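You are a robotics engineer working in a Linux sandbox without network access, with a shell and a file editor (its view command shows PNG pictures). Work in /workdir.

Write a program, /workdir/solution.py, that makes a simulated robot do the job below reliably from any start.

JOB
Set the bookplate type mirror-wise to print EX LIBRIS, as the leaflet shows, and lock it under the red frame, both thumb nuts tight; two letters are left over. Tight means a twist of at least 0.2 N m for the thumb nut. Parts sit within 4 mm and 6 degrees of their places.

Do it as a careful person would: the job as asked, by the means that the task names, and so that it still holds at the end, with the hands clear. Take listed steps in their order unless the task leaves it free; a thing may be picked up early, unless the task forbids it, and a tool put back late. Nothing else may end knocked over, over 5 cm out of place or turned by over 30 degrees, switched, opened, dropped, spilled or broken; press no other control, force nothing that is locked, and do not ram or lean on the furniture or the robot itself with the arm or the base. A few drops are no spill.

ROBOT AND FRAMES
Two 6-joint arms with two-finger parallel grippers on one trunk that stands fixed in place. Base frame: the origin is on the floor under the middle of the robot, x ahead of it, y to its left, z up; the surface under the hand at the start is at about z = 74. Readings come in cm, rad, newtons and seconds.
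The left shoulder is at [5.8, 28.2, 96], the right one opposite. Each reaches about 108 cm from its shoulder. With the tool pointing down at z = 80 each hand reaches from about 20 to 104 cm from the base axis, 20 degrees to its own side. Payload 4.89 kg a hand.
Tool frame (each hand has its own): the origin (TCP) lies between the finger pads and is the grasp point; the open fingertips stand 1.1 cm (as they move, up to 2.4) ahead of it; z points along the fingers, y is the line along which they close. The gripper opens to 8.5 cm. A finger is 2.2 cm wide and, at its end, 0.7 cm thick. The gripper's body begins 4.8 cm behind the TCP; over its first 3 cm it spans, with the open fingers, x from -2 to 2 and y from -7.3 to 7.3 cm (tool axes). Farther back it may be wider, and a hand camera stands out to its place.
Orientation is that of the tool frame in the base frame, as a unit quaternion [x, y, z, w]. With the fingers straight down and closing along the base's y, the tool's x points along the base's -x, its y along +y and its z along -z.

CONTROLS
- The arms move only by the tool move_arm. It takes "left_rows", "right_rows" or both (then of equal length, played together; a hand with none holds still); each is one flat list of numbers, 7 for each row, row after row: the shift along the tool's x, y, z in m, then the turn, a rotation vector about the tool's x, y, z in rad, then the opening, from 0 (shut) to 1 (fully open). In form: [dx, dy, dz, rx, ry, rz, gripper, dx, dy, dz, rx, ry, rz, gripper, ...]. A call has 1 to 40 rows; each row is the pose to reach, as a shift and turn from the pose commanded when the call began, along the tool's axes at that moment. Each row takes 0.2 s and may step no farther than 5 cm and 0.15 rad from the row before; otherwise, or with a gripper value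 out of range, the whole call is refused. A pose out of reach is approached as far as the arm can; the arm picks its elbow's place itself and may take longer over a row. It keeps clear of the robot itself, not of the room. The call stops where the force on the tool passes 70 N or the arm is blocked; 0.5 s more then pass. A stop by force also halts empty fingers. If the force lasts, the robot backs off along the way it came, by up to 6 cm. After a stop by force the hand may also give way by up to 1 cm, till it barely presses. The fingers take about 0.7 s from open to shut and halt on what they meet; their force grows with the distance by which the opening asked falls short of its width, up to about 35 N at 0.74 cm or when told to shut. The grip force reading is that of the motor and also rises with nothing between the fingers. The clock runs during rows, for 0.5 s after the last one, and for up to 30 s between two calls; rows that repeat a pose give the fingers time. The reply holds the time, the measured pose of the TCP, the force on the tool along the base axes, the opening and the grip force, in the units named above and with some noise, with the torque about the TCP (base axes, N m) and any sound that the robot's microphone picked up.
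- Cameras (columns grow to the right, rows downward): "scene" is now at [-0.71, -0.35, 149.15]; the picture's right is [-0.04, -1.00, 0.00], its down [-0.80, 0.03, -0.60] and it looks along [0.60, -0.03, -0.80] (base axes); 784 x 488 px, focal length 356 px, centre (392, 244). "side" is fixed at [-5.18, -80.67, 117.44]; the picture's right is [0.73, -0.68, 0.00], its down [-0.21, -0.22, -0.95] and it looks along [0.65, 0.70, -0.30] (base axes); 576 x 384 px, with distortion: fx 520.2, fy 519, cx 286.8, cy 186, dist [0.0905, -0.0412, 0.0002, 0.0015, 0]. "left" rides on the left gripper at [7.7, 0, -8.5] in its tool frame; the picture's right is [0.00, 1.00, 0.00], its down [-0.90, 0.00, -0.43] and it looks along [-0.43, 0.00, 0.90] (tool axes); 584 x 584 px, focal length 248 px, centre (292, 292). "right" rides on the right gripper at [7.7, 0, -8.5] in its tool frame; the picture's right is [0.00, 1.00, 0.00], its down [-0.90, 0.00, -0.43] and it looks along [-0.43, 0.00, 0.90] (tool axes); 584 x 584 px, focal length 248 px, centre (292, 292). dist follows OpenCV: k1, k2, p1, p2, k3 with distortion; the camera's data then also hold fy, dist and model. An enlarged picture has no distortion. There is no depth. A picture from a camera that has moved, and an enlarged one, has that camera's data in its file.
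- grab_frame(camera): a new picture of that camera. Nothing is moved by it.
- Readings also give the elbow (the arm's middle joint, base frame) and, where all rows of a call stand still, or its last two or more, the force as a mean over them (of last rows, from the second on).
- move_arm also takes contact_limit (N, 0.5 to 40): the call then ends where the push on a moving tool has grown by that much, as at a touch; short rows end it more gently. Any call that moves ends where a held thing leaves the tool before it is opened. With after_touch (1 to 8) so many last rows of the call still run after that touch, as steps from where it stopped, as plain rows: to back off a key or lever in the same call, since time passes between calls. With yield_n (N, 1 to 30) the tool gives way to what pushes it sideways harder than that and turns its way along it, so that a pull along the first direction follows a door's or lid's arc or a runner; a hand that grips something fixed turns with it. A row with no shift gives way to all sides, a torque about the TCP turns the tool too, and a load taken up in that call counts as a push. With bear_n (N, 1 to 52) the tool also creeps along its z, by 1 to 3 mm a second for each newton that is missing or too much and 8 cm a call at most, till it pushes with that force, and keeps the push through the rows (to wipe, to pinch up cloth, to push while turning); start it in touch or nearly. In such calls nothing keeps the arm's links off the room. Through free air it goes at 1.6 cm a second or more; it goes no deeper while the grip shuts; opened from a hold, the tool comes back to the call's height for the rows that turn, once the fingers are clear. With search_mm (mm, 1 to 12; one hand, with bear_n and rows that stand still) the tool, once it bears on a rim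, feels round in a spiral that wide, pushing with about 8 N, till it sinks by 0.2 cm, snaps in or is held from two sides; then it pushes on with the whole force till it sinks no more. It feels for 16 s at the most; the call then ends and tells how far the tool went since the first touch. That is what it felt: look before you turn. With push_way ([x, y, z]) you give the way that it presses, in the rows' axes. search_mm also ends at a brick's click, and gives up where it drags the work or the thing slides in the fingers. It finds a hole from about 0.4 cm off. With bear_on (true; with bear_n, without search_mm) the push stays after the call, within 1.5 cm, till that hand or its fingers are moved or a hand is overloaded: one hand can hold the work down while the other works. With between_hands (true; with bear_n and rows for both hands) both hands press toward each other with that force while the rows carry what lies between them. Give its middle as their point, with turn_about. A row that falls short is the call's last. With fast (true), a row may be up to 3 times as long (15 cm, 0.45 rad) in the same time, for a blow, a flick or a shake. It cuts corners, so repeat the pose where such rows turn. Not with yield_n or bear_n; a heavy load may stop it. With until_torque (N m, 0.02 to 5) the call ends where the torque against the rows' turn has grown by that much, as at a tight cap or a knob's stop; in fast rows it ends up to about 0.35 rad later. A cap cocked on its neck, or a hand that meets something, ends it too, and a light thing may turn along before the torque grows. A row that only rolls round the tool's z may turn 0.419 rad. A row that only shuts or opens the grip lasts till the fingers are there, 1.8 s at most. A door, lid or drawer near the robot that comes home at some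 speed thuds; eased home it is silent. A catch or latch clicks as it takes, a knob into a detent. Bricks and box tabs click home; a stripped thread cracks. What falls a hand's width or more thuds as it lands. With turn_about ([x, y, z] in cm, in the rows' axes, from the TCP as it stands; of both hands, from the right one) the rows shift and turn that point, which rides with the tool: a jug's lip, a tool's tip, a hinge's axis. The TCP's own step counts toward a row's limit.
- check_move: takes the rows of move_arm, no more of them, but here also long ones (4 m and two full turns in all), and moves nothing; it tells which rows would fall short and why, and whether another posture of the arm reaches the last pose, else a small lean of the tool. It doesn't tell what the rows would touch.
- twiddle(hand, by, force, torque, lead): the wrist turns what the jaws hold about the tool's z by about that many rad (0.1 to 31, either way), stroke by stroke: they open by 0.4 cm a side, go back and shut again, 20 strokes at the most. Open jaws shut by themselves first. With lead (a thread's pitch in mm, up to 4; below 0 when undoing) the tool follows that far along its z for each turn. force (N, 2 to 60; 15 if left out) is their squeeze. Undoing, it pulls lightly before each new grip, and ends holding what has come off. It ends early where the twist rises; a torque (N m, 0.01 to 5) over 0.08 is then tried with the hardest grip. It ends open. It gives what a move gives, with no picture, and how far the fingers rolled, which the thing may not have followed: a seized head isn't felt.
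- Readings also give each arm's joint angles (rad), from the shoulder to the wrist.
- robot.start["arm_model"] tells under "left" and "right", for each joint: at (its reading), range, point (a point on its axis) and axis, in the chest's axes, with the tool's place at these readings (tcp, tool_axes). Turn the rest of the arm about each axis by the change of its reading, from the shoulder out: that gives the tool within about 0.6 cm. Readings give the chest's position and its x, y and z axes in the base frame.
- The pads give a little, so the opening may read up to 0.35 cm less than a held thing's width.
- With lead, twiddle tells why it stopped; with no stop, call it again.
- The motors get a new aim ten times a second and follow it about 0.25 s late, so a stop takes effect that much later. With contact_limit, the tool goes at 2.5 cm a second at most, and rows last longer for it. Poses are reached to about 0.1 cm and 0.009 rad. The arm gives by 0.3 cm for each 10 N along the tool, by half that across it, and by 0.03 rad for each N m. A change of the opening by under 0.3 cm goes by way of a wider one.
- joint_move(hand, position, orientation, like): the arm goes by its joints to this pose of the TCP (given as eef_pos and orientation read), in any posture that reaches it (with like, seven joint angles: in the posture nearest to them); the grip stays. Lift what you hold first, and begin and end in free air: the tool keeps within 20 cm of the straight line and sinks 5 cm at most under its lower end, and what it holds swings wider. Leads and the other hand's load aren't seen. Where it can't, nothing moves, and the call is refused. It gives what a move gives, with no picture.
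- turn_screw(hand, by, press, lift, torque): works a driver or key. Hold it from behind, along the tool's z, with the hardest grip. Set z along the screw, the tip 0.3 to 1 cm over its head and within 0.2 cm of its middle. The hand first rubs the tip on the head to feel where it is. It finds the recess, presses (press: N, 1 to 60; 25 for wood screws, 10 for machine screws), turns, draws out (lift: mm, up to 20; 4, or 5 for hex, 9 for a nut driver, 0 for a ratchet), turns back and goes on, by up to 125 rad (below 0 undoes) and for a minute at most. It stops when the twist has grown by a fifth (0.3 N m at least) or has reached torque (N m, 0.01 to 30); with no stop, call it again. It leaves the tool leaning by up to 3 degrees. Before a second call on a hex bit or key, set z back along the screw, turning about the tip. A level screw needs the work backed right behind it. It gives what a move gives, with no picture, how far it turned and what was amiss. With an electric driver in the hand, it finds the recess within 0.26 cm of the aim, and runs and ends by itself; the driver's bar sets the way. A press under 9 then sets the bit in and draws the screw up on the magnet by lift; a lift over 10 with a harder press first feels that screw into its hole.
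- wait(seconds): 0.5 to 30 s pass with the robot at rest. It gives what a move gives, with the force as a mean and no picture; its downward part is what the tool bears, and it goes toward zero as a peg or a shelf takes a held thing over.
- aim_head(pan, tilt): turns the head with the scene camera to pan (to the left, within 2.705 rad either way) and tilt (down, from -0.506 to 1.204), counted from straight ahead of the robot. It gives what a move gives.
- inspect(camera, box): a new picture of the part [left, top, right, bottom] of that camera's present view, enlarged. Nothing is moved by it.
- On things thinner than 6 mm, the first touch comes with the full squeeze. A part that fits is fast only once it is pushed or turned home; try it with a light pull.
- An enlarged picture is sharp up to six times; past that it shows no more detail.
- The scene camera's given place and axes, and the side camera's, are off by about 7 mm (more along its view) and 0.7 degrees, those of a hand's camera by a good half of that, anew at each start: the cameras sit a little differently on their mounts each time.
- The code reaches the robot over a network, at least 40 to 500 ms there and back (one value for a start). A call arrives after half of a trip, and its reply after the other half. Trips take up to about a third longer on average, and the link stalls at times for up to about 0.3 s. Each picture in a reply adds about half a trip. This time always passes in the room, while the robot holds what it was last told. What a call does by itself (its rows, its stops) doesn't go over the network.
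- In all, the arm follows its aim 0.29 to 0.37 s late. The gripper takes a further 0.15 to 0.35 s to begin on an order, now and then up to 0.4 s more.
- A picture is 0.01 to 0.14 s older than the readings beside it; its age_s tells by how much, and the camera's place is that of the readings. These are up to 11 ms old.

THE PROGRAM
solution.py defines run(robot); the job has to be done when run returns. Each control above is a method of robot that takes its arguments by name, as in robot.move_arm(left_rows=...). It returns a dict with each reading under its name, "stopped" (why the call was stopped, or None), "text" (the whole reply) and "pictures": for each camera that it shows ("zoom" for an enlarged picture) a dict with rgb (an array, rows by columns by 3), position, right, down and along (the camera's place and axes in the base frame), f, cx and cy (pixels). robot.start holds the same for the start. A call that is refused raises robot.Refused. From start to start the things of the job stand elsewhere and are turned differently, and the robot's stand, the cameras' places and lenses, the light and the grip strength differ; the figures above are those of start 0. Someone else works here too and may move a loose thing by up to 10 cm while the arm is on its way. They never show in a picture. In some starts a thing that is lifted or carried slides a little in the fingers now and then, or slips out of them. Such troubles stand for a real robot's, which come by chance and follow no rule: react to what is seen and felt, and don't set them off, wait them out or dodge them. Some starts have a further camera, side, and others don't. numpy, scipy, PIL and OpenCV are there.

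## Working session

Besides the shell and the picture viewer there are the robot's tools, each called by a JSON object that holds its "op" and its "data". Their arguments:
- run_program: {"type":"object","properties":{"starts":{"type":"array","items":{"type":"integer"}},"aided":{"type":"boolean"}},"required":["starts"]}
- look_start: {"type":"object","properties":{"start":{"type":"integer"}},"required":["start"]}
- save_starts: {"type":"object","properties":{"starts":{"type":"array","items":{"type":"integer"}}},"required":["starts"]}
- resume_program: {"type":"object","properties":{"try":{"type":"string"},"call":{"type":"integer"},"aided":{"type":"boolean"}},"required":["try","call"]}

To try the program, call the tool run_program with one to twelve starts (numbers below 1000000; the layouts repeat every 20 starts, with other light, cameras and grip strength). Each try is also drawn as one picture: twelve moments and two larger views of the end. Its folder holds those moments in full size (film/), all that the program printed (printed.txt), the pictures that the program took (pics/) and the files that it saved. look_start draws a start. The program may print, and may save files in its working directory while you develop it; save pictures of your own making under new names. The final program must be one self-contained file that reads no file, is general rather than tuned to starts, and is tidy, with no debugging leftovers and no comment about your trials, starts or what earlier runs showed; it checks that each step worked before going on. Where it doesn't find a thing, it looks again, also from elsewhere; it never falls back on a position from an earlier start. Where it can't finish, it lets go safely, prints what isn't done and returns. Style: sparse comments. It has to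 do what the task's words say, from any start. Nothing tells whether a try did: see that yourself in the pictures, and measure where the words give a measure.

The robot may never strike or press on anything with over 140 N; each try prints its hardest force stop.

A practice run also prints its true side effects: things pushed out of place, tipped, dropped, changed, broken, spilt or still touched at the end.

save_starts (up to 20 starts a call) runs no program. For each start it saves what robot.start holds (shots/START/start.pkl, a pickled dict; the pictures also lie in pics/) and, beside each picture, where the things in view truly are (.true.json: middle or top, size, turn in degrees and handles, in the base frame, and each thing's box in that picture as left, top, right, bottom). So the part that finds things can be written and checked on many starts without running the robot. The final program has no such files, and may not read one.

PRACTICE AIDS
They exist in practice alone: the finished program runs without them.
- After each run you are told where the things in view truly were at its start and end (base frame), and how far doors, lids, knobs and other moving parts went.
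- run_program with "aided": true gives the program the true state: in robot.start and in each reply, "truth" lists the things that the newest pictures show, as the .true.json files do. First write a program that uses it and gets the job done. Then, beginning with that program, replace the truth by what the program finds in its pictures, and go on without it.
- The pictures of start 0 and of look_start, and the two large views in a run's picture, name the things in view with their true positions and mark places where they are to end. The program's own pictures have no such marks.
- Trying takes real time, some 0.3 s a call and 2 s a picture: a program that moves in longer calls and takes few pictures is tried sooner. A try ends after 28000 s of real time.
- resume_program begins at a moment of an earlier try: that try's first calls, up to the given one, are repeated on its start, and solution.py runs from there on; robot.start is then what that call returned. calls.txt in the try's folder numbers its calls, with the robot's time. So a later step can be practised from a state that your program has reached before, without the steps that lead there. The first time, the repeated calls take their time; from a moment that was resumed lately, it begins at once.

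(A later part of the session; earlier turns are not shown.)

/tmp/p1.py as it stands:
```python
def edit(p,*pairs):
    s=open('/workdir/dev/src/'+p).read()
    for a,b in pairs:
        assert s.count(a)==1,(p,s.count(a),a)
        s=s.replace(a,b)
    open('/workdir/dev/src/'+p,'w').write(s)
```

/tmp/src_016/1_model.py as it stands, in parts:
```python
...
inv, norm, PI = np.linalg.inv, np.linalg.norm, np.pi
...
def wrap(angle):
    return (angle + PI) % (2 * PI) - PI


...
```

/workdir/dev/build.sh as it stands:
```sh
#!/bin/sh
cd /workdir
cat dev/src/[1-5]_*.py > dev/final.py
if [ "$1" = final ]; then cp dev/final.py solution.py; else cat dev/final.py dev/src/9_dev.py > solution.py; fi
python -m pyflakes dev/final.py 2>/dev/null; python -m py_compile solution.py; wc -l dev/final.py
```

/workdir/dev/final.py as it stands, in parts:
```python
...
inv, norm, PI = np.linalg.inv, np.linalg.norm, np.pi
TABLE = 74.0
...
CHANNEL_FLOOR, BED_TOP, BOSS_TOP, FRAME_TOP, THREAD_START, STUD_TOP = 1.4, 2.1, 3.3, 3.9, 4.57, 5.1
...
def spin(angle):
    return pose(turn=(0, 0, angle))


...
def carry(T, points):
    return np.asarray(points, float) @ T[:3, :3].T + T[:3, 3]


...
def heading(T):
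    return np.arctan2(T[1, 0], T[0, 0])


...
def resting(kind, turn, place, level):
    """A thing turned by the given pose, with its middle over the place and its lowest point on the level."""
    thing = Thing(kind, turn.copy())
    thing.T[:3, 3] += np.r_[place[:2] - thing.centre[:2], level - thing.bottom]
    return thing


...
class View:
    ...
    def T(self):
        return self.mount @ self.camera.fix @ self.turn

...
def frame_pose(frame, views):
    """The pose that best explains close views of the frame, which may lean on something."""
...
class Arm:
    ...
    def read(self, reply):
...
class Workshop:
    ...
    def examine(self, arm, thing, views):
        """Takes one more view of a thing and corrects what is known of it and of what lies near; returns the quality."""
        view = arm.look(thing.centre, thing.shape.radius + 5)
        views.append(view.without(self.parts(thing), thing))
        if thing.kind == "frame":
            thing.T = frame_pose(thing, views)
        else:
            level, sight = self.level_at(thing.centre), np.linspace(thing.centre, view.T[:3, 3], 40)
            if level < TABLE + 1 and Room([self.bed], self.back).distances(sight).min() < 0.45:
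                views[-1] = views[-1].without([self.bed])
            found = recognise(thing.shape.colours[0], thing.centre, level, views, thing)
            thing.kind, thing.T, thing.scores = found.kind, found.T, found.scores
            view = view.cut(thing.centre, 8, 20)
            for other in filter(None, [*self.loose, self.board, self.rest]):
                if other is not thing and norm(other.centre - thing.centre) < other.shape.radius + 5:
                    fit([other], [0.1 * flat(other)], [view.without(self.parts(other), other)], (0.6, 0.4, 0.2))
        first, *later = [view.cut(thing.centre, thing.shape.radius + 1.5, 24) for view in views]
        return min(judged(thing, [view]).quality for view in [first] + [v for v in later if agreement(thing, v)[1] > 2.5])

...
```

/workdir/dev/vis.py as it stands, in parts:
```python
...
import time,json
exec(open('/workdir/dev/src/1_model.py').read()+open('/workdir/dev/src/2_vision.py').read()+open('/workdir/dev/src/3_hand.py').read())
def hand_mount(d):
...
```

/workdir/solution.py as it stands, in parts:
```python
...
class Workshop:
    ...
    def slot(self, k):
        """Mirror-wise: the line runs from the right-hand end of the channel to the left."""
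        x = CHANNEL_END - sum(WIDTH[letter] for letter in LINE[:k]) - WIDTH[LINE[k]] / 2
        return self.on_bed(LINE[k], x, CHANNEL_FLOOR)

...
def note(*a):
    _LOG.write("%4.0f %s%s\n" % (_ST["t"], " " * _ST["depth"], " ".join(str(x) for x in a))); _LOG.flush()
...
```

```bash
cd /workdir; python - <<'E'
exec(open('/tmp/p1.py').read())
edit('5_job.py',('''            thing.T = frame_pose(thing, views)
''','''            thing.T = frame_pose(thing, views)
            if norm(thing.T[:3, 3] - carry(self.bed.T, (0, 0, BOSS_TOP))) < 0.7 and thing.tilt < 0.13:
                thing.T = resting("frame", spin(heading(thing.T)), thing.centre, TABLE + BOSS_TOP).T
'''))
E
grep -n "wrap(" dev/final.py; sed -n '/TROUBLE letter 7/,$p' runs/021_start106/dev.txt | cut -c1-200 | head -70;  grep -n -B30 "TROUBLE letter 7" runs/021_start106/dev.txt | cut -c1-220
```

```text
64:def wrap(angle):
1238  TROUBLE letter 7 of the line is not in its place
1238   > survey #602
1245  found bed(59,-8,0|0.92) frame(36,17,0|0.88) board(67,17,0|0.78) rest(67,-41,0|0.77) P(70,21,0|0.83) F(63,19,0|0.84) nut(53,-41,0|0.87) nut(57,-33,0|0.88) S(37,0,0|0.85) P(54,-6,103|0.86) front 2
1245  > clear_bed #611
1270   exam1 #615 0.94 E@[53.29 -5.63 76.36] tilt77 yaw-22.2 q0.94 | true i bloc err[-0.11  0.07 -0.14] tilt68 yaw-26.0
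1270   > pick #615 l E@[53.29 -5.63 76.36] tilt77 yaw-22.2 q0.94  
1276    exam2 #618 0.78 B@[53.23 -5.62 76.15] tilt73 yaw156.2 q0.78 | true i bloc err[-0.17  0.08 -0.35] tilt68 yaw-26.0
1282    feel5 short 0.32 [-0.08 -0.13  0.32] F [-0.1, 0.3, -0.3] 
1284    feel7 short -0.01 [0.03 0.06 0.02] F [0.9, -0.2, 0.4] 
1289    align [ 0.    0.06 -0.01] 0.55
1290    > put_aside #625 l
1296     hold #628 [ 0.35  0.01 -0.5 ] [ 0.02  2.61 -0.04] w 2.6 q0.50 | true i bloc err[ 0.35 -0.2  -0.82] tilt86 yaw-29.0
1298     feel4 short 0.15 [-0.02 -0.14  0.14] F [-0.4, -0.3, -0.8] 
1301     feel3 short -0.07 [ 0.02  0.04 -0.06] F [-1.0, 1.2, -0.1] 
1305  > review_line #632
1311   check_bed #635 bed[ 0.02 -0.01 -0.  ][ 0. -0. -0.]|0.95
1311   check_line #636 E-0.04-0.04-1|0.81 X-0.04-0.02+0|0.88 *-0.07-0.04+0|0.93 L-0.07-0.01+0|0.87 I-0.10-0.01+1|0.85 B-0.23-0.01+1|0.79
1311  > set_block #636
1318   exam1 #638 0.96 I@[53.36  7.46 74.68] tilt97 yaw-10.0 q0.96 | true i bloc err[-0.04  0.06  0.08] tilt90 yaw-22.0
1318  > set_block #638
1318   > search #638 the block R
1363  > clear_bed #655
1386   exam1 #661 0.90 R@[55.98 -7.01 76.84] tilt0 yaw-27.3 q0.90 | true r bloc err[-0.02 -0.01  0.04] tilt0 yaw-27.0
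1386   > pick #661 l R@[55.98 -7.01 76.84] tilt0 yaw-27.3 q0.90  
1393    exam2 #665 0.90 R@[55.97 -7.01 76.89] tilt0 yaw-27.3 q0.91 | true r bloc err[-0.03 -0.01  0.09] tilt0 yaw-27.0
1398    feel5 short 0.14 [ 0.12 -0.08  0.14] F [-0.1, 0.2, 0.4] 
1403    align [-0.04  0.07  0.04] 0.58
1405    > put_aside #671 l
1410     hold #674 [ 0.15  0.02 -0.12] [-0.05 -0.28  0.01] w 2.61 q0.89 | true r bloc err[ 0.03 -0.03 -0.02] tilt0 yaw-45.0
1413     feel4 short 0.42 [-0.01 -0.03  0.42] F [0.5, -0.3, 2.2] stop
1415     feel6 short 0.42 [-0.03 -0.04  0.42] F [1.2, -0.5, 1.3] stop
1416     feel8 short 0.43 [-0.05 -0.05  0.43] F [0.0, 0.7, 1.2] stop
1420  > set_block #679
1424   exam1 #682 0.89 R@[ 37.92 -15.01  75.44] tilt0 yaw-45.2 q0.89 | true r bloc err[0.02 0.09 0.04] tilt0 yaw-45.0
1424   > pick #682 l R@[ 37.92 -15.01  75.44] tilt0 yaw-45.2 q0.89  
1430    exam2 #686 0.86 R@[ 37.91 -15.03  75.43] tilt0 yaw-44.7 q0.89 | true r bloc err[0.01 0.07 0.03] tilt0 yaw-45.0
1435    feel5 short 0.12 [-0.23  0.13  0.13] F [0.2, 0.7, 1.0] 
1440    align [ 0.03 -0.01  0.03] 0.16
1445   hold #694 [-0.01  0.04 -0.27] [-0.11  0.31  0.02] w 2.62 q0.95 | true r bloc err[ 0.1   0.06 -0.06] tilt1 yaw-27.0
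1445   check_bed #695 bed[-0.04  0.03 -0.  ][-0.   -0.    0.08]|0.93
1451   feel6 short -0.13 [-0.07  0.03 -0.13] F [-0.5, 0.2, 0.0] 
1456   align [ 0.03 -0.07 -0.05] 0.38
1458   feel12 short 0.13 [-0.03  0.05  0.13] F [-0.4, 1.0, 0.1] 
1462   feel5 short 0.10 [-0.1   0.01 -0.02] F [-3.3, 1.3, 0.1] stop
1466   check_bed #706 bed[-0.02 -0.07 -0.  ][-0.    0.   -0.12]|0.97
1466   check_line #707 X+0.02-0.02-0|0.84 *+0.02-0.03+0|0.90 L+0.04+0.00-0|0.88 I+0.02+0.01-0|0.87 B+0.02-0.02-0|0.84 R-0.01-0.03-0|0.85
1466  > set_block #707
1471   exam1 #709 0.97 I@[53.37  7.49 74.67] tilt96 yaw-20.6 q0.97 | true i bloc err[-0.03  0.09  0.07] tilt90 yaw-22.0
1471   > pick #709 l I@[53.37  7.49 74.67] tilt96 yaw-20.6 q0.97  
1476    exam2 #712 0.94 I@[53.39  7.46 74.42] tilt93 yaw-15.5 q0.94 | true i bloc err[-0.01  0.06 -0.18] tilt90 yaw-22.0
1481    feel5 short 0.04 [-0.1  -0.05  0.04] F [0.3, -0.1, -0.4] 
1486    align [ 0.03  0.06 -0.08] 0.19
1488    > put_aside #718 l
1488     hold #719 [-0.17 -0.02  0.18] [ 0.31 -3.95 -0.16] w 2.62 q0.95 | true i bloc err[-0.05  0.02  0.  ] tilt90 yaw-66.0
1491     feel4 short -0.09 [-0.1   0.02  0.06] F [0.1, -0.6, -0.1] 
1494     feel3 short 0.21 [-0.05  0.02  0.2 ] F [0.9, -0.2, 0.2] stop
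1497  > set_block #723
1499   exam1 #725 0.96 I@[53.03  7.49 74.55] tilt93 yaw-16.9 q0.96 | true i bloc err[ 0.03 -0.01 -0.05] tilt90 yaw-23.0
1499   > pick #725 l I@[53.03  7.49 74.55] tilt93 yaw-16.9 q0.96  
1506    exam2 #729 0.94 I@[53.03  7.49 74.49] tilt93 yaw-21.1 q0.94 | true i bloc err[ 0.03 -0.01 -0.11] tilt90 yaw-23.0
1511    feel5 short 0.27 [-0.03 -0.05  0.27] F [0.3, -0.5, -0.4] 
1516    align [-0.11 -0.05 -0.01] 0.45
1518    > put_aside #735 l
1518     hold #736 [ 0.   -0.05 -0.05] [-0.11 -3.14 -0.41] w 2.58 q0.93 | true i bloc err[-0.01  0.04 -0.04] tilt90 yaw-38.0
1520     feel4 short 0.08 [ 0.18 -0.04 -0.08] F [0.3, -0.6, -0.8] 
1523     feel3 short 0.16 [-0.05  0.08  0.18] F [-0.7, -0.1, -0.7] stop
1526  > set_block #740
1528   exam1 #742 0.97 I@[52.98  7.6  74.58] tilt93 yaw-16.5 q0.97 | true i bloc err[-0.02  0.1  -0.02] tilt90 yaw-23.0
1528   > pick #742 l I@[52.98  7.6  74.58] tilt93 yaw-16.5 q0.97  
1536    exam2 #746 0.94 I@[52.98  7.58 74.52] tilt93 yaw-22.2 q0.94 | true i bloc err[-0.02  0.08 -0.08] tilt90 yaw-23.0
238-1090   exam2 #534 0.95 frame@[59.67 -8.79 77.9 ] tilt2 yaw-27.0 q0.95 | true lockin err[0.07 0.01 0.3 ] tilt0 yaw-27.0
239-1094   feel5 short -0.30 [-0.11  0.   -0.3 ] F [0.4, -1.1, 0.3] 
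240-1099   align [-0.05 -0.06  0.04] 0.24
241-1104  TROUBLE a grip missed
242-1104   > survey #541
243-1112  found bed(59,-8,0|0.00) frame(60,-8,0|0.86) board(67,17,0|0.78) rest(67,-41,0|0.77) P(70,21,0|0.83) F(63,19,0|0.84) nut(53,-41,0|0.87) nut(57,-33,0|0.88) front 28.0 back 95.9
244-1135  exam1 #553 0.96 frame@[59.58 -8.8  77.93] tilt2 yaw-27.1 q0.96 | true lockin err[-0.02 -0.    0.33] tilt0 yaw-27.0
245-1135  > pick #553 l frame@[59.58 -8.8  77.93] tilt2 yaw-27.1 q0.96  
246-1141   exam2 #556 0.95 frame@[59.64 -8.85 77.89] tilt2 yaw-27.1 q0.95 | true lockin err[ 0.04 -0.05  0.29] tilt0 yaw-27.0
247-1145   feel5 short 0.02 [ 0.01 -0.04  0.02] F [0.0, -0.6, -1.1] 
248-1151   align [ 0.11 -0.06 -0.08] 0.20
249-1153   > put_aside #562 l
250-1159    hold #565 [-0.14  0.02 -0.1 ] [ 0.01 -1.54  0.05] w 4.99 q0.95 | true lockin err[0.   0.03 0.06] tilt2 yaw-22.0
251-1162    feel4 short -0.12 [ 0.08 -0.1  -0.11] F [-0.4, -0.5, -0.9] 
252-1164    feel3 short 0.24 [ 0.02 -0.01  0.24] F [0.4, 0.5, -1.6] stop
253-1167   > survey #569
254-1172  found bed(59,-8,0|0.00) frame(36,17,0|0.88) board(67,17,0|0.78) rest(67,-41,0|0.77) P(70,21,0|0.83) F(63,19,0|0.84) nut(53,-41,0|0.87) nut(57,-33,0|0.88) P(54,-5,0|0.90) front 28.0 back 95.9
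255-1172  > clear_bed #577
256-1194   exam1 #580 0.86 S@[53.64 -5.81 76.86] tilt0 yaw153.0 q0.86 | true s bloc err[-0.06  0.09  0.06] tilt0 yaw153.0
257-1194   > pick #580 l S@[53.64 -5.81 76.86] tilt0 yaw153.0 q0.86  
258-1203    exam2 #584 0.79 S@[53.63 -5.82 76.9 ] tilt0 yaw153.0 q0.79 | true s bloc err[-0.07  0.08  0.1 ] tilt0 yaw153.0
259-1208    feel5 short -0.02 [-0.17  0.02 -0.03] F [-0.1, 0.4, 0.2] 
260-1214    align [0.06 0.03 0.08] 0.40
261-1216    > put_aside #590 l
262-1221     hold #593 [-0.08 -0.01 -0.09] [-0.02  1.56 -0.03] w 2.64 q0.85 | true s bloc err[-0.02 -0.02  0.03] tilt1 yaw135.0
263-1224     feel4 short -0.15 [-0.05 -0.14 -0.14] F [0.3, 0.1, -0.5] 
264-1226     feel3 short 0.21 [-0.14  0.03  0.21] F [-0.8, 0.3, 1.6] stop
265-1229  > review_line #597
266-1234   check_bed #599 bed[ 0.1  -0.11 -0.  ][ 0.   -0.    0.09]|0.92
267-1238   check_line #602 E-0.04-0.04-1|0.83 X-0.03-0.02+0|0.88 *-0.06-0.04-0|0.92 L-0.07-0.01+0|0.88 I-0.09-0.01+0|0.85 B-0.22-0.01+1|0.81 R-0.02-0.03+0|0.20 R-0.02-0.05+1|0.20
268:1238  TROUBLE letter 7 of the line is not in its place
```

```bash
cd /workdir; python - <<'E'
exec(open('/tmp/p1.py').read())
edit('1_model.py',('''def wrap(angle):
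    return (angle + PI) % (2 * PI) - PI


''',''))
E
grep -n "wrap" dev/*.py dev/src/* | head; cat > /tmp/lie.py <<'E'

_lw = looks_wrong
_lies = [2]
def looks_wrong(slot, view):
    r = _lw(slot, view)
    job = _ST["job"]
    if job.frame_laid and slot.kind == "S" and _lies[0]:
        _lies[0] -= 1
        note("LIE", r)
        return True
    return r
E
dev/build.sh; cat /tmp/lie.py >> solution.py; python -m py_compile solution.py; cat dev/src/2_vision.py
```

```text
dev/final.py:64:def wrap(angle):
dev/vis.py:28:    if verbose: print('cal',bed.T[:3,3]-[*tr['centre'][:2],74],round(np.degrees(wrap(2*(heading(bed.T)-np.radians(tr['yaw'])))/2),2),cam.fix[:3,3],turn_of(cam.fix),sh[0])
dev/vis.py:69:    return '%s%s/%s tilt %3.0f/%3d err %s yaw %4.0f q %.2f next %s'%('  ' if k==t.kind else '!!',t.kind,k,np.degrees(t.tilt),tr['tilt'],(t.centre-tr['centre']-[0,0,0.04]).round(2),np.degrees(wrap(sym*(heading(t.T)-np.radians(tr['yaw'])))/sym),t.quality,[(a,round(float(b),2)) for a,b in sc[1:2]])
1637 dev/final.py
# ---------------------------------------------------------------- vision

class Camera:
    def __init__(self):
        self.fix, self.white, self.calibrated = np.eye(4), None, False


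def lens(picture):
    return np.array([[picture["f"], 0, picture["cx"] - 0.5], [0, picture["f"], picture["cy"] - 0.5], [0, 0, 1]])


def mount_of(picture):
    turn = Rotation.from_matrix(np.array([picture[axis] for axis in ("right", "down", "along")]).T)
    return pose(picture["position"], turn.as_rotvec())


def patch(strength, grey, least):
    """Positive where a hue is strong for the brightness, out to where its strength has fallen to half."""
    excess = (strength / (grey + 0.02) - least) / 0.05
    core = cv2.morphologyEx((excess > 0).astype(np.uint8), cv2.MORPH_OPEN, np.ones((2, 2)))
    peak = cv2.dilate(strength * core, np.ones((5, 5)))
    return np.where(peak > 0, np.maximum(excess, (strength - peak / 2) / (0.2 * peak + 1e-6)), -1)


def colour_evidence(light):
    """For each colour a map that is positive where the picture shows it and negative where not."""
    def all_of(*terms):
        return np.clip(np.minimum.reduce(terms), -1, 1).astype(np.float32)

    r, g, b = cv2.split(cv2.GaussianBlur(light, (0, 0), 0.6))
    grey = (r + g + b) / 3
    paleness = cv2.GaussianBlur(2 * g - r - b + 0.037 * grey, (0, 0), 1.0) / (grey + 0.02) / 0.015
    warm = patch(r - b, grey, 0.3)
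    stroke = (0.62 - grey / (cv2.morphologyEx(grey, cv2.MORPH_CLOSE, np.ones((9, 9))) + 1e-3)) / 0.1
    ink = np.maximum.reduce([stroke, (0.2 - grey) / 0.04, np.minimum(-warm, (0.45 - grey) / 0.08)])
    brass = all_of(patch(2 * g - r - b, grey, 0.14))
    red = all_of(patch(r + b - 2 * g, grey, 0.27), (r - b - 0.05) / 0.02)
    bluish = np.clip((b - (r + g) / 2) / (grey + 0.02) / 0.045 - 1, -1, 1.5)
    plain = -cv2.dilate(np.maximum(brass, red), np.ones((5, 5)))
    return {WOOD: all_of(warm, paleness, plain, -ink),
            INK: all_of(ink),
            BRASS: all_of(brass, -ink),
            RED: red,
            BROWN: all_of(warm, -paleness, plain),
            STEEL: (0.72 - grey) / 0.2 + bluish - 2 * np.clip(warm + 1, 0, 2),
            PAPER: 6 * (cv2.morphologyEx(grey, cv2.MORPH_CLOSE, np.ones((5, 5))) - 1)}


class View:
    """A picture, scaled so that the table is 1, with its camera. Pixels that are not `seen` count for nothing."""

    def __init__(self, camera, mount, K, light, seen, turn=np.eye(4)):
        self.camera, self.mount, self.K, self.light, self.seen, self.turn = camera, mount, K, light, seen, turn
        self.evidence = colour_evidence(light)

    @property
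    def T(self):
        return self.mount @ self.camera.fix @ self.turn

    def project(self, points, T=np.eye(4)):
        local = carry(inv(self.T) @ T, points) @ self.K.T
        return local[..., :2] / np.maximum(local[..., 2:], 0.5)

    def scale(self, point):
        return self.K[0, 0] / max(carry(inv(self.T), point)[2], 0.5)

    def ground(self, pixel, level):
        T = self.T
        ray = T[:3, :3] @ inv(self.K) @ np.r_[pixel, 1]
        return T[:3, 3] + ray * (level - T[2, 3]) / min(ray[2], -1e-3)

    def shows(self, points):
        return sample(self.seen, self.project(points)[None])[0] > 0.9

    def warped(self, K, R, size, shrink):
        H, window = K @ R.T @ inv(self.K), (int(shrink) // 2 * 2 + 1,) * 2
        light, seen = (cv2.warpPerspective(cv2.blur(image, window), H, size) for image in (self.light, self.seen))
        turn = self.turn.copy()
        turn[:3, :3] = turn[:3, :3] @ R
        return View(self.camera, self.mount, K, light, seen, turn)

    def cut(self, point, radius, scale):
        """The square round a point, at no more than so many pixels a cm."""
        scale, sight = min(scale, self.scale(point)), carry(inv(self.T), point)
        f, half = scale * norm(sight), int(scale * radius)
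        K = np.array([[f, 0, half], [0, f, half], [0, 0, 1]])
        return self.warped(K, pose(turn=swing(UP, sight))[:3, :3], (2 * half, 2 * half), self.scale(point) / scale)

    def without(self, things, sparing=None):
        """The view with these things blanked out, but for where the spared thing stands before them."""
        labels = np.zeros(self.seen.shape, np.uint8)
        for thing in sorted(things + [sparing] * bool(sparing), key=lambda t: -norm(t.centre - self.T[:3, 3])):
            layer = np.zeros_like(labels) if thing is sparing else labels
            draw(thing, self, layer)
            if thing is sparing:
                labels[layer > 0] = 0
        view = copy.copy(self)
        view.seen = self.seen * (cv2.dilate(labels, np.ones((3, 3))) == 0)
        return view


def overhead(eye, area, level, scale):
    """Lens, turn and picture size for a camera at the eye that looks straight down on a level area."""
    (x0, x1, y0, y1), (x, y, z) = area, eye[:3, 3]
    f = scale * (z - level)
    K = np.array([[f, 0, scale * (y1 - y)], [0, f, scale * (x1 - x)], [0, 0, 1]])
    return K, eye[:3, :3].T @ [[0, -1, 0], [-1, 0, 0], [0, 0, -1]], (int(scale * (y1 - y0)), int(scale * (x1 - x0)))


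def sample(image, pixels):
    return cv2.remap(image, pixels.astype(np.float32), None, cv2.INTER_LINEAR)


def view_of(camera, picture, mount=None):
    rgb = picture["rgb"]
    return View(camera, mount_of(picture) if mount is None else mount, lens(picture),
                np.float32(rgb / camera.white), np.ones(rgb.shape[:2], np.float32))


def table_colour(rgb):
    pixels = cv2.resize(rgb, None, fx=0.25, fy=0.25, interpolation=cv2.INTER_AREA).reshape(-1, 3).astype(float)
    pixels = pixels[np.ptp(pixels, axis=1) < 0.25 * pixels.max(1)]
    return np.median(pixels[pixels.sum(1) > 0.75 * np.percentile(pixels.sum(1), 85)], axis=0)


WORK_AREA = (24, 102, -62, 70)


def table_map(camera, pictures, scale):
    """Scene pictures joined into the one that the same camera would take looking straight down."""
    mount = mount_of(pictures[0])
    turn = np.eye(4)
    K, turn[:3, :3], size = overhead(mount, WORK_AREA, TABLE, scale)
    rgb, seen = np.zeros((*size[::-1], 3), np.uint8), np.zeros(size[::-1], np.float32)
    for picture in pictures:
        H = K @ turn[:3, :3].T @ inv(lens(picture))
        inside = cv2.warpPerspective(np.ones(picture["rgb"].shape[:2], np.float32), H, size) > 0.999
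        rgb[inside] = cv2.warpPerspective(picture["rgb"], H, size, flags=cv2.INTER_CUBIC,
                                          borderMode=cv2.BORDER_REPLICATE)[inside]
        seen[inside] = 1
    if camera.white is None:
        camera.white = table_colour(rgb)
    return View(camera, mount, K, np.float32(rgb / camera.white), seen, turn)


def draw(thing, view, labels, origin=(0, 0), zoom=1):
    to_camera = inv(view.T) @ thing.T
    P = view.K @ to_camera[:3]
    eye = -to_camera[:3, 2] @ to_camera[:3, 3]

    def pixels(ring, z):
        u = ring @ P[:, :2].T + (z * P[:, 2] + P[:, 3])
        return ((u[:, :2] / np.maximum(u[:, 2:], 0.5) - origin + 0.5) * 16 * zoom - 8).astype(np.int32)

    for rings, z0, z1, colour in sorted(thing.shape.prisms, key=lambda p: -max(p[1] - eye, eye - p[2])):
        ends = [(pixels(ring, z0), pixels(ring, z1)) for ring in rings]
        if colour in (INK, RED):
            for t in np.linspace(0, 1, min(np.abs(ends[0][0] - ends[0][1]).max() // 40 + 2, 10)):
                cv2.fillPoly(labels, [np.int32(a + t * (b - a)) for a, b in ends], colour, shift=4)
        else:
            cv2.fillConvexPoly(labels, cv2.convexHull(np.concatenate(ends[0])), colour, shift=4)


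def portrait(thing, view, zoom=1, rim=5):
    """The thing's colours as the view would show them, and the pixel of the portrait's corner."""
    corners = np.clip(view.project(thing.shape.corners, thing.T), -20, np.add(view.seen.shape[::-1], 20))
    origin = np.floor(corners.min(0)).astype(int) - rim
    labels = np.zeros(zoom * (np.ceil(corners.max(0)).astype(int) + rim + 1 - origin)[::-1], np.uint8)
    draw(thing, view, labels, origin, zoom)
    return labels, origin


def pattern(thing, view):
    """Weights for the thing's colours: positive on it, negative in a rim round it."""
    labels, origin = portrait(thing, view, zoom=3)
    weights = [np.float32(labels == colour) for colour in thing.shape.colours]
    width, weight = thing.shape.rim
    weights[0] -= weight * ((cv2.dilate(labels, np.ones((width, width))) > 0) & (labels == 0))
    return np.dstack([cv2.resize(w, None, fx=1 / 3, fy=1 / 3, interpolation=cv2.INTER_AREA) for w in weights]), origin


def agreement(thing, view):
    """The area in cm2 by which the view bears the thing out, and the most that it could be."""
    weights, origin = pattern(thing, view)
    grid = np.dstack(np.meshgrid(*[o + np.arange(n) for o, n in zip(origin, weights.shape[1::-1])]))
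    weights *= sample(view.seen, grid)[..., None] / view.scale(thing.centre) ** 2
    evidence = np.dstack([sample(view.evidence[colour], grid) for colour in thing.shape.colours])
    return np.array([(weights * np.clip(evidence, -1, 1)).sum(), np.abs(weights).sum()])


def slide(guesses, view, reach):
    """Moves each guess to the place within reach that matches best; returns the guesses, best first."""
    margin = int(reach * view.scale(guesses[0].centre)) + 1
    border = margin + 30
    evidence = np.dstack([view.evidence[colour] * view.seen for colour in guesses[0].shape.colours])
    evidence = np.pad(np.clip(evidence, -1, 1), ((border, border), (border, border), (0, 0)))
    for guess in guesses:
        weights, (x, y) = pattern(guess, view)
        x, y = x + border - margin, y + border - margin
        part = evidence[y:y + weights.shape[0] + 2 * margin, x:x + weights.shape[1] + 2 * margin]
        _, guess.score, _, step = cv2.minMaxLoc(cv2.matchTemplate(part, weights, cv2.TM_CCORR))
        centre = guess.centre
        guess.T = shifted(guess.T, view.ground(view.project(centre) + step - margin, centre[2]) - centre)
    return sorted(guesses, key=lambda guess: -guess.score)


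def edge_marks(thing, view, span):
    """Points of the thing's outlines, their normals in the picture and where the picture has the edge."""
    shape = thing.shape
    sight = carry(inv(thing.T), view.T[:3, 3]) - shape.points
    keep = (sight * shape.face_a).sum(1) * (sight * shape.face_b).sum(1) < 0
    points, colour = shape.points[keep], shape.edge_colour[keep]
    at = view.project(points, thing.T)
    along = view.project(points + 0.01 * shape.tangents[keep], thing.T) - at
    out = view.project(points + 0.01 * (shape.face_a + shape.face_b)[keep], thing.T) - at
    normal = along[:, ::-1] * (1, -1) / (norm(along, axis=1)[:, None] + 1e-9)
    normal *= np.sign((normal * out).sum(1))[:, None]

    labels, origin = portrait(thing, view)
    probes = (at - origin)[:, None] + normal[:, None] * np.array([-1.2, 2.2])[:, None]
    inside, outside = cv2.remap(labels, probes.astype(np.float32), None, cv2.INTER_NEAREST).T
    step = max(span * view.scale(thing.centre) / 6, 0.6)
    line = at[:, None] + normal[:, None] * (step * np.arange(-8, 9))[:, None]
    profile = np.zeros(line.shape[:2], np.float32)
    for c in shape.colours:
        profile += sample(view.evidence[c], line) * ((inside == c) * 1.0 - (outside == c))[:, None]
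    drop = profile[:, :-4] + 2 * profile[:, 1:-3] - 2 * profile[:, 3:-1] - profile[:, 4:]
    peak = (drop * (1 - (np.arange(-6, 7) / 10) ** 2)).argmax(1)
    before, top, after = (drop[np.arange(len(at)), np.clip(peak + k, 0, 12)] for k in (-1, 0, 1))
    offset = step * (peak - 6 + np.clip(0.5 * (after - before) / (np.abs(2 * top - before - after) + 1e-6), -1, 1))
    expected = (inside == colour) & (outside != colour) & (outside != IGNORED)
    expected &= sample(view.seen, line[:, 4:-4]).min(1) > 0.9
    found = expected & (top > 0.6) & (peak > 0) & (peak < 12)
    return points[found], normal[found], (at + normal * offset[:, None])[found], normal[expected].T @ normal[expected]


def flat(thing, height=1e-3):
    """The freedom of a thing that rests on one of its faces: it may shift, and turn about the vertical."""
    upright = np.abs(thing.T[2, :3]) > 0.7
    return np.r_[np.where(upright, height, 2), np.where(upright, 0.5, 1e-5)]


FREE = np.array([1, 1, 1, 0.3, 0.3, 0.3])
FIXED = np.full(6, 1e-5)
MOUNT_PLAY = np.array([0.7, 0.7, 0.7, 0.012, 0.012, 0.012])


def fit(things, freedom, views, spans, camera=None):
    """Moves the things, and the camera on its mount if one is given, till their outlines lie on the edges seen.

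    With a camera, one more unknown is by how many pixels blur makes things swell.
    Returns for each thing and view the share of the outline that was found, in the direction worst off.
    """
    stiffness = 1 / np.concatenate([*freedom, [0.5 if camera else 1e-5], MOUNT_PLAY if camera else FIXED]) ** 2
    moved = np.zeros(len(stiffness))
    if camera:
        moved[-6:] = np.r_[camera.fix[:3, 3], turn_of(camera.fix)]
    for span in spans:
        marks = [(k, view, *edge_marks(thing, view, span)) for k, thing in enumerate(things) for view in views]
        for _ in range(2):
            H, gradient, shares = np.diag(stiffness), -stiffness * moved, []
            for k, view, points, normal, found, expected in marks:
                T, eye = things[k].T, view.T
                world = carry(T, points)
                depth = carry(inv(eye), world)[:, 2]
                at = view.project(world)
                miss = (((found - at) * normal).sum(1) - moved[-7]) * depth / view.K[0, 0]
                pull = np.c_[normal, -((at - view.K[:2, 2]) * normal).sum(1) / view.K[0, 0]] @ eye[:3, :3].T
                J = np.zeros((len(points), len(moved)))
                J[:, -7] = depth / view.K[0, 0]
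                for column, frame, sign in ((6 * k, T, 1), (len(moved) - 6, view.mount @ view.camera.fix, -1)):
                    J[:, column:column + 3] = sign * pull @ frame[:3, :3]
                    J[:, column + 3:column + 6] = sign * np.cross(world - frame[:3, 3], pull) @ frame[:3, :3]
                noise = np.maximum(span / 5, 0.5 * depth / view.K[0, 0])
                weight = 1 / (noise ** 2 + miss ** 2) / 4
                H += (J.T * weight) @ J
                gradient += J.T @ (weight * miss)
                good = normal[np.abs(miss) < 0.06 + depth / view.K[0, 0]]
                shares.append(np.linalg.eigvals(np.linalg.solve(expected + np.eye(2), good.T @ good)).real.min())
            change = np.linalg.solve(H, gradient)
            moved += change
            for thing, twist in zip(things, change[:-7].reshape(-1, 6)):
                thing.T = thing.T @ pose(twist[:3], twist[3:])
            if camera:
                camera.fix = camera.fix @ pose(change[-6:-3], change[-3:])
    return np.reshape(shares, (len(things), len(views)))


def find_flat(kind, view, level=TABLE):
    """The best match for a long flat thing anywhere on the table, or None."""
    middle, reach = np.array([63, 4, TABLE]), 60
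    coarse = view.warped(*overhead(view.T, (-13, 139, -72, 80), TABLE, 2.5), view.scale(middle) / 2.5)
    thing = slide([resting(kind, spin(-a), middle, level) for a in np.arange(0, PI, PI / 36)], coarse, reach)[0]
    fit([thing], [flat(thing)], [view], (2, 1.2, 0.6, 0.4))
    return thing if judged(thing, [view]).quality > 0.45 else None


def refitted(thing, view):
    trial = Thing(thing.kind, thing.T)
    fit([trial], [flat(trial, 0.02)], [view], (0.7, 0.4, 0.25))
    return judged(trial, [view])


def follow(thing, kind, view):
    """A long flat thing as it is known if the view bears that out, else as the view shows it; or None."""
    found, trial = find_flat(kind, view), thing and refitted(thing, view)
    if not trial or trial.quality < 0.35:
        return found
    return found if found and norm(found.centre - thing.centre) < 15 and trial.score < 0.9 * found.score else thing


def find_front_edge(view):
    """The x at which the bare table begins."""
    points = np.array([[(x, y, TABLE) for y in range(-20, 21)] for x in np.arange(WORK_AREA[0] + 1, 60, 0.5)])
    bare = (sample(view.light, view.project(points)).min(2) > 0.7).mean(1) > 0.7
    return points[np.argmax(bare[:-1] & bare[1:]), 0, 0]


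def find_leaflet(view):
    """The leaflet is the bright card that leans back behind the work, roughly facing the robot."""
    t = np.linspace(-0.95, 0.95, 14)
    rim = np.r_[np.c_[t * 21, 0 * t], np.c_[t * 21, 0 * t + 29.7], np.c_[0 * t + 21, 14.85 * (1 + t)],
                np.c_[0 * t - 21, 14.85 * (1 + t)]]
    out = np.repeat([(0, -1), (0, 1), (1, 0), (-1, 0)], len(t), axis=0)
    probes = np.c_[np.r_[rim - 0.8 * out, rim + 0.8 * out], np.zeros(2 * len(rim))]
    places = np.array([(x, y, TABLE) for x in np.arange(55, 105, 1.2) for y in np.arange(-40, 40, 0.8)])
    best = 0.1, None
    for angle in np.radians(np.arange(-114, -65, 4)):
        turn = spin(angle) @ LEAN
        inside, outside = np.split(sample(view.evidence[PAPER], view.project(places[:, None] + carry(turn, probes))), 2, 1)
        scores = np.clip(inside - outside, -0.6, 0.6).mean(1)
        if scores.max() > best[0]:
            best = scores.max(), Thing("leaflet", shifted(turn, places[scores.argmax()]))
    return best[1]


def guesses_at(colour, place, level, stance):
    turns = [spin(a) for a in np.arange(0, 2 * PI, PI / 10)]
    leans = [pose(turn=0.35 * turn[:3, 0]) for turn in turns[::5]]
    if colour == BRASS:
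        faces = {"standing": [turns[0], DOWN], "lying": [turn @ ON_SIDE for turn in turns],
                 "leaning": [lean @ face for lean in leans for face in (turns[0], DOWN)]}[stance]
        return [resting("nut", face, place, level) for face in faces]
    if stance == "lying":
        faces = [turn @ face for face in (ON_SIDE, ON_END) for turn in turns] + [turn @ DOWN for turn in turns[:10]]
        return [resting(letter, face, place, level) for letter in "IEX" for face in faces]
    return [resting(letter, turn @ lean, place, level) for letter in WIDTH
            for turn in turns[:10 if letter in SYMMETRIC else 20]
            for lean in (leans if stance == "leaning" else turns[:1])]


def lookalikes(thing, level):
    """The other blocks that could lie just so."""
    floor = level if abs(thing.T[2, 0]) > 0.99 else thing.bottom
    return [resting(letter, thing.T @ spin(a), thing.centre, floor) for letter in WIDTH
            for a in (0, PI)[:1 if letter in SYMMETRIC else 2] if thing.kind != "nut"]


def recognise(colour, place, level, views, former=None):
    """The block or nut that best explains the views round a place, with a score for each kind."""
    coarse = views[0].cut(place, 4.5, 12)
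    fine = [view.cut(place, 4.5, 24) for view in views]
    height = 0.3 if len(views) > 1 else 0.02

    def settled(guess, spans=(0.6, 0.35, 0.2)):
        fit([guess], [flat(guess, height)], fine, spans)
        return judged(guess, fine)

    def loosened(guess):
        guess = Thing(guess.kind, guess.T)
        fit([guess], [FREE * np.repeat([2 * height + 0.25, 1], 3)], fine, (0.6, 0.6, 0.45, 0.3, 0.2))
        return judged(guess, fine)

    def merit(guess):
        """A thing more likely rests on a face than not, and it neither floats nor is sunk."""
        flatness = np.abs(guess.T[2, :3]).max()
        floor = level if flatness > 0.99 else np.clip(guess.bottom, TABLE, level)
        return guess.score - 0.3 * (flatness < 0.99999) - 2.5 * np.clip(abs(guess.bottom - floor) - 0.2, 0, 0.5)

    def leader():
        return max(tried, key=merit)

    tried = [loosened(former)] if former else []
    for stance, good_enough in (("standing", 0.87), ("lying", 0.8), ("leaning", 0)):
        tried += [settled(guess) for guess in slide(guesses_at(colour, place, level, stance), coarse, 1.4)[:6]]
        if leader().quality > good_enough > 0.85:
            break
        tried += [loosened(guess) for guess in sorted(tried[-6:], key=lambda guess: -guess.score)[:3]]
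        if leader().quality > good_enough:
            break
    tried += [settled(guess, (0.45, 0.2)) for guess in lookalikes(leader(), level)]
    tried += [loosened(leader())]
    best = leader()
    best.scores = {guess.kind: merit(guess) - merit(best) for guess in sorted(tried, key=merit)}
    return best


def frame_pose(frame, views):
    """The pose that best explains close views of the frame, which may lean on something."""
    tried, parts = [], [view.cut(frame.centre, 18, 12) for view in views]
    for lean in ((0, 0), (0.4, 0), (-0.4, 0), (0, 0.17), (0, -0.17), (0.8, 0), (-0.8, 0)):
        guess = Thing("frame", frame.T @ pose(turn=(*lean, 0)))
        slide([guess], views[-1].cut(frame.centre, 18, 6), 5 if len(views) == 1 else 0)
        fit([guess], [FREE * (1, 1, 1, 0.2, 0.2, 1)], views, (2, 1.5, 1, 0.6, 0.3, 0.15))
        tried.append((judged(guess, parts).quality - 0.05 * any(lean), guess.T))
        if guess.quality > 0.9:
            break
    return max(tried, key=lambda trial: trial[0])[1]


def judged(thing, views):
    support, most = np.mean([agreement(thing, view) for view in views], axis=0)
    thing.score, thing.quality = support, support / max(most, 1.0)
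    return thing


def looks_wrong(block, view):
    """Whether the view has a good sight of a place in the line and does not show that block there."""
    face = Thing("face " + block.kind, block.T)
    if not view.shows(carry(face.T, face.shape.corners)).all() or unit(view.T[:3, 3] - face.centre)[2] < 0.7:
        return False
    part = view.cut(face.centre, 2.2, 24)
    fit([face], [0.3 * flat(face)], [part], (0.45, 0.3, 0.15))
    return judged(face, [part]).quality < 0.45 or np.greater(apart(face.T, block.T), (0.33, 0.15)).any()


def blobs(view, colour):
    """The pixels at which the view shows patches of a colour that are of the size of a block or nut."""
    mask = (view.evidence[colour] > 0.2) & (view.seen > 0.9)
    mask = cv2.morphologyEx(mask.astype(np.uint8), cv2.MORPH_OPEN, np.ones((3, 3)))
    if colour == WOOD:
        mask |= cv2.morphologyEx(mask, cv2.MORPH_CLOSE, np.ones((7, 7))) & (view.evidence[INK] > -0.5)
    count, labels, stats, middles = cv2.connectedComponentsWithStats(mask)
    found = []
    for k in sorted(range(1, count), key=lambda k: -stats[k, cv2.CC_STAT_AREA]):
        area = stats[k, cv2.CC_STAT_AREA] / view.scale(view.ground(middles[k], TABLE + 1.5)) ** 2
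        if 1.5 < area < 50:
            pixels = np.argwhere(labels == k)[:, ::-1].astype(np.float32)
            parts = min(int(area / 15) + 1, 4)
            found += list(cv2.kmeans(pixels, parts, None, (3, 20, 0.1), 2, cv2.KMEANS_PP_CENTERS)[2])
    return found
```

{"op": "run_program", "data": {"starts": [101,104,102,105], "aided": true}}

```text
start 101: the program ran to its end; ended at 1634 s after 672 calls; force stops 0; side effects: none; picture: runs/022_start101/film.png
truly, at the start (base frame, cm): type bed middle [72.4, -2.3, 76.6], turned -63.0 degrees; letter e block middle [80.9, 31.3, 75.4], turned -61.0 degrees; letter x block middle [61.1, -8.9, 75.4], turned 93.0 degrees; star block middle [79.9, 18.3, 75.4], turned -164.0 degrees; letter l block middle [63.8, 10.9, 74.8], turned -8.0 degrees; letter i block middle [86.4, 41.7, 75.4], turned -179.0 degrees; letter b block middle [52.2, 46.9, 75.4], turned 36.0 degrees; letter r block middle [77.7, 43.4, 75.0], turned 89.0 degrees; letter i block middle [50.4, 33.6, 75.4], turned -172.0 degrees; letter s block middle [84.1, 22.7, 75.4], turned 179.0 degrees; locking frame middle [76.2, -33.9, 76.3], turned -89.0 degrees; thumb nut middle [61.2, -26.0, 74.7], turned 126.0 degrees; thumb nut middle [51.2, -26.0, 74.7], turned -96.0 degrees; letter f block middle [68.0, 29.3, 76.2], turned -90.0 degrees; letter p block middle [75.0, 31.6, 76.2], turned -90.0 degrees; frame rest middle [73.2, -34.0, 75.0], turned -89.0 degrees
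truly, at the end (base frame, cm): type bed middle [72.3, -2.3, 76.6], turned -63.0 degrees; letter e block middle [75.4, -8.3, 76.8], turned -63.0 degrees; letter x block middle [74.5, -6.6, 76.8], turned 117.0 degrees; star block middle [73.7, -5.0, 76.8], turned 117.0 degrees; letter l block middle [73.0, -3.6, 76.8], turned -63.0 degrees; letter i block middle [70.0, 2.2, 76.8], turned -63.0 degrees; letter b block middle [71.7, -1.0, 76.8], turned -63.0 degrees; letter r block middle [70.8, 0.8, 76.8], turned -63.0 degrees; letter i block middle [72.4, -2.4, 76.8], turned 117.0 degrees; letter s block middle [69.4, 3.5, 76.8], turned 117.0 degrees; locking frame middle [72.3, -2.2, 77.6], turned -63.0 degrees; thumb nut middle [76.9, -11.1, 78.7], turned 116.0 degrees; thumb nut middle [67.8, 6.5, 78.7], turned -117.0 degrees
Looking again: letter 9 of the line is not in its place
Looking again: letter 7 of the line is not in its place
The forme is set and locked.
t 1633.4 real 1917

start 104: the program ran to its end; ended at 1545 s after 648 calls; force stops 0; side effects: none; picture: runs/022_start104/film.png
truly, at the start (base frame, cm): type bed middle [62.4, -9.0, 76.6], turned -102.0 degrees; letter e block middle [70.7, 19.8, 75.4], turned -42.0 degrees; letter x block middle [75.3, 20.2, 75.4], turned -5.0 degrees; star block middle [36.4, 35.2, 75.4], turned -119.0 degrees; letter l block middle [54.1, 41.8, 75.4], turned 72.0 degrees; letter i block middle [73.6, 29.5, 75.4], turned 87.0 degrees; letter b block middle [47.0, 26.9, 75.4], turned 3.0 degrees; letter r block middle [51.8, 20.6, 75.4], turned 62.0 degrees; letter i block middle [53.0, 5.7, 75.4], turned 147.0 degrees; letter s block middle [41.2, 7.6, 75.4], turned -43.0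 degrees; locking frame middle [64.5, -36.0, 76.3], turned -90.0 degrees; thumb nut middle [49.0, -14.6, 74.7], turned -6.0 degrees; thumb nut middle [52.7, -49.1, 75.3], turned -53.0 degrees; letter f block middle [58.0, 24.3, 76.2], turned -90.0 degrees; letter p block middle [65.0, 26.6, 76.2], turned -90.0 degrees; type board middle [61.5, 22.0, 74.5], turned -90.0 degrees
truly, at the end (base frame, cm): type bed middle [62.3, -8.9, 76.6], turned -102.0 degrees; letter e block middle [60.9, -15.5, 76.8], turned -102.0 degrees; letter x block middle [61.3, -13.7, 76.8], turned -102.0 degrees; star block middle [61.6, -11.9, 76.8], turned 78.0 degrees; letter l block middle [62.0, -10.4, 76.8], turned -102.0 degrees; letter i block middle [63.3, -4.0, 76.8], turned -102.0 degrees; letter b block middle [62.6, -7.5, 76.8], turned -102.0 degrees; letter r block middle [63.0, -5.6, 76.8], turned -102.0 degrees; letter i block middle [62.2, -9.0, 76.8], turned 78.0 degrees; letter s block middle [63.6, -2.5, 76.8], turned -102.0 degrees; locking frame middle [62.3, -8.9, 77.6], turned -102.0 degrees; thumb nut middle [60.2, -18.6, 78.7], turned -31.0 degrees; thumb nut middle [64.3, 0.8, 78.7], turned -123.0 degrees
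Looking again: a part slipped out of the fingers
Looking again: letter 9 of the line is not in its place
Looking again: a part slipped out of the fingers
Looking again: a part slipped out of the fingers
Looking again: a part slipped out of the fingers
The forme is set and locked.
t 1545.3 real 1885

start 102: the program ran to its end; ended at 1374 s after 534 calls; force stops 0; side effects: none; picture: runs/022_start102/film.png
truly, at the start (base frame, cm): type bed middle [53.4, -14.4, 76.6], turned -116.0 degrees; letter e block middle [66.7, -3.1, 75.4], turned -118.0 degrees; letter x block middle [69.9, -9.0, 75.4], turned -60.0 degrees; star block middle [73.6, 37.7, 75.4], turned 110.0 degrees; letter l block middle [70.8, -13.6, 75.4], turned -4.0 degrees; letter i block middle [52.0, 14.4, 75.4], turned -64.0 degrees; letter b block middle [55.0, 33.4, 75.4], turned -93.0 degrees; letter r block middle [54.6, 20.0, 75.4], turned -24.0 degrees; letter i block middle [52.7, 0.8, 75.4], turned -6.0 degrees; letter s block middle [57.2, 6.6, 75.4], turned 119.0 degrees; locking frame middle [69.5, -41.0, 76.3], turned -90.0 degrees; thumb nut middle [46.0, -44.2, 74.7], turned 89.0 degrees; thumb nut middle [84.5, -35.2, 74.7], turned 109.0 degrees; frame rest middle [66.5, -41.0, 75.0], turned -90.0 degrees; letter f block middle [64.2, 18.0, 76.2], turned -88.0 degrees; letter p block middle [71.1, 20.5, 76.2], turned -88.0 degrees
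truly, at the end (base frame, cm): type bed middle [53.3, -14.4, 76.6], turned -116.0 degrees; letter e block middle [50.3, -20.4, 76.8], turned -116.0 degrees; letter x block middle [51.1, -18.7, 76.8], turned -116.0 degrees; star block middle [51.9, -17.1, 76.8], turned 64.0 degrees; letter l block middle [52.6, -15.7, 76.8], turned -116.0 degrees; letter i block middle [55.4, -9.8, 76.8], turned -116.0 degrees; letter b block middle [53.9, -13.0, 76.8], turned -116.0 degrees; letter r block middle [54.7, -11.2, 76.8], turned -116.0 degrees; letter i block middle [53.2, -14.4, 76.8], turned -116.0 degrees; letter s block middle [56.1, -8.4, 76.8], turned 64.0 degrees; locking frame middle [53.2, -14.3, 77.6], turned -116.0 degrees; thumb nut middle [49.0, -23.3, 78.7], turned 86.0 degrees; thumb nut middle [57.5, -5.4, 78.7], turned 118.0 degrees
Looking again: letter 9 of the line is not in its place
The forme is set and locked.
t 1374.2 real 1662

start 105: the program ran to its end; ended at 1402 s after 621 calls; force stops 0; side effects: none; picture: runs/022_start105/film.png
truly, at the start (base frame, cm): type bed middle [57.0, -3.1, 76.6], turned -16.0 degrees; letter e block middle [49.5, 41.2, 75.4], turned -11.0 degrees; letter x block middle [47.3, 13.9, 75.4], turned 33.0 degrees; star block middle [70.6, 15.4, 75.3], turned 99.0 degrees; letter l block middle [74.8, 31.1, 75.4], turned -38.0 degrees; letter i block middle [47.7, 7.7, 75.4], turned -62.0 degrees; letter b block middle [61.6, 45.1, 75.4], turned 60.0 degrees; letter r block middle [47.9, 35.2, 75.4], turned -148.0 degrees; letter i block middle [54.6, 5.0, 74.6], turned -103.0 degrees; letter s block middle [65.8, -14.7, 75.4], turned -31.0 degrees; locking frame middle [65.4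, -37.1, 76.3], turned -87.0 degrees; thumb nut middle [58.6, -16.0, 74.7], turned -113.0 degrees; thumb nut middle [51.6, -34.7, 74.7], turned 49.0 degrees; letter f block middle [58.0, 24.3, 76.2], turned -90.0 degrees; type board middle [61.5, 22.0, 74.5], turned -90.0 degrees; letter p block middle [65.0, 26.6, 76.2], turned -90.0 degrees
truly, at the end (base frame, cm): type bed middle [57.0, -3.2, 76.6], turned -16.0 degrees; letter e block middle [63.5, -5.0, 76.8], turned -16.0 degrees; letter x block middle [61.6, -4.5, 76.8], turned -16.0 degrees; star block middle [59.9, -4.0, 76.8], turned 164.0 degrees; letter l block middle [58.4, -3.6, 76.8], turned -16.0 degrees; letter i block middle [57.1, -3.2, 76.8], turned -16.0 degrees; letter b block middle [55.6, -2.8, 76.8], turned -16.0 degrees; letter r block middle [53.7, -2.2, 76.8], turned -16.0 degrees; letter i block middle [52.2, -1.8, 76.8], turned -16.0 degrees; letter s block middle [50.7, -1.4, 76.8], turned -16.0 degrees; locking frame middle [57.0, -3.1, 77.6], turned -16.0 degrees; thumb nut middle [66.5, -5.9, 78.7], turned -145.0 degrees; thumb nut middle [47.5, -0.5, 78.7], turned 84.0 degrees
Looking again: a part is not where it was
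Looking again: letter 9 of the line is not in its place
The forme is set and locked.
t 1402.0 real 1717
```

```bash
cd /workdir; ls start0 start0/pics; ls looks* shots 2>/dev/null | head -50
```

```text
start0:
pics

start0/pics:
000_left.json
000_left.png
000_right.json
000_right.png
000_scene.json
000_scene.png
000_side.json
000_side.png
shots:
0
1
10
11
12
13
14
15
16
17
18
19
2
3
4
5
6
7
8
9
```

{"op": "look_start", "data": {"start": 106}}

```text
t: 0.0
left_eef_pos: [53.84, 15.58, 101.35]
left_orientation: [-0.001, 1.0, 0.0, 0.0]
left_force: [-0.6, -0.1, -0.6]
left_moment: [0.03, 0.01, -0.03]
left_grip_width: 8.49
left_grasp_force: 0.1
left_joint angles: [0.257, 0.138, 0.0, 1.758, 1.897, 1.571, 0.258]
left_elbow: [11.58, 39.63, 138.13]
right_eef_pos: [61.54, -32.4, 102.83]
right_orientation: [0.0, 1.0, 0.0, 0.0]
right_force: [-0.1, -0.5, 0.3]
right_moment: [0.01, 0.0, -0.01]
right_grip_width: 8.52
right_grasp_force: 0.1
right_joint angles: [-0.07, 0.168, 0.0, 1.684, 1.852, 1.571, -0.07]
right_elbow: [13.16, -41.79, 137.74]
chest position: [0.0, -0.02, 96.0]
chest axes: [[1.0, 0.0004, 0.0], [-0.0004, 1.0, 0.0], [0.0, 0.0, 1.0]]
head pan, tilt: [0.0, 0.888]
pictures: runs/023_start106/pics/000_scene.png, runs/023_start106/pics/000_right.png, runs/023_start106/pics/000_left.png, runs/023_start106/pics/000_side.png
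```

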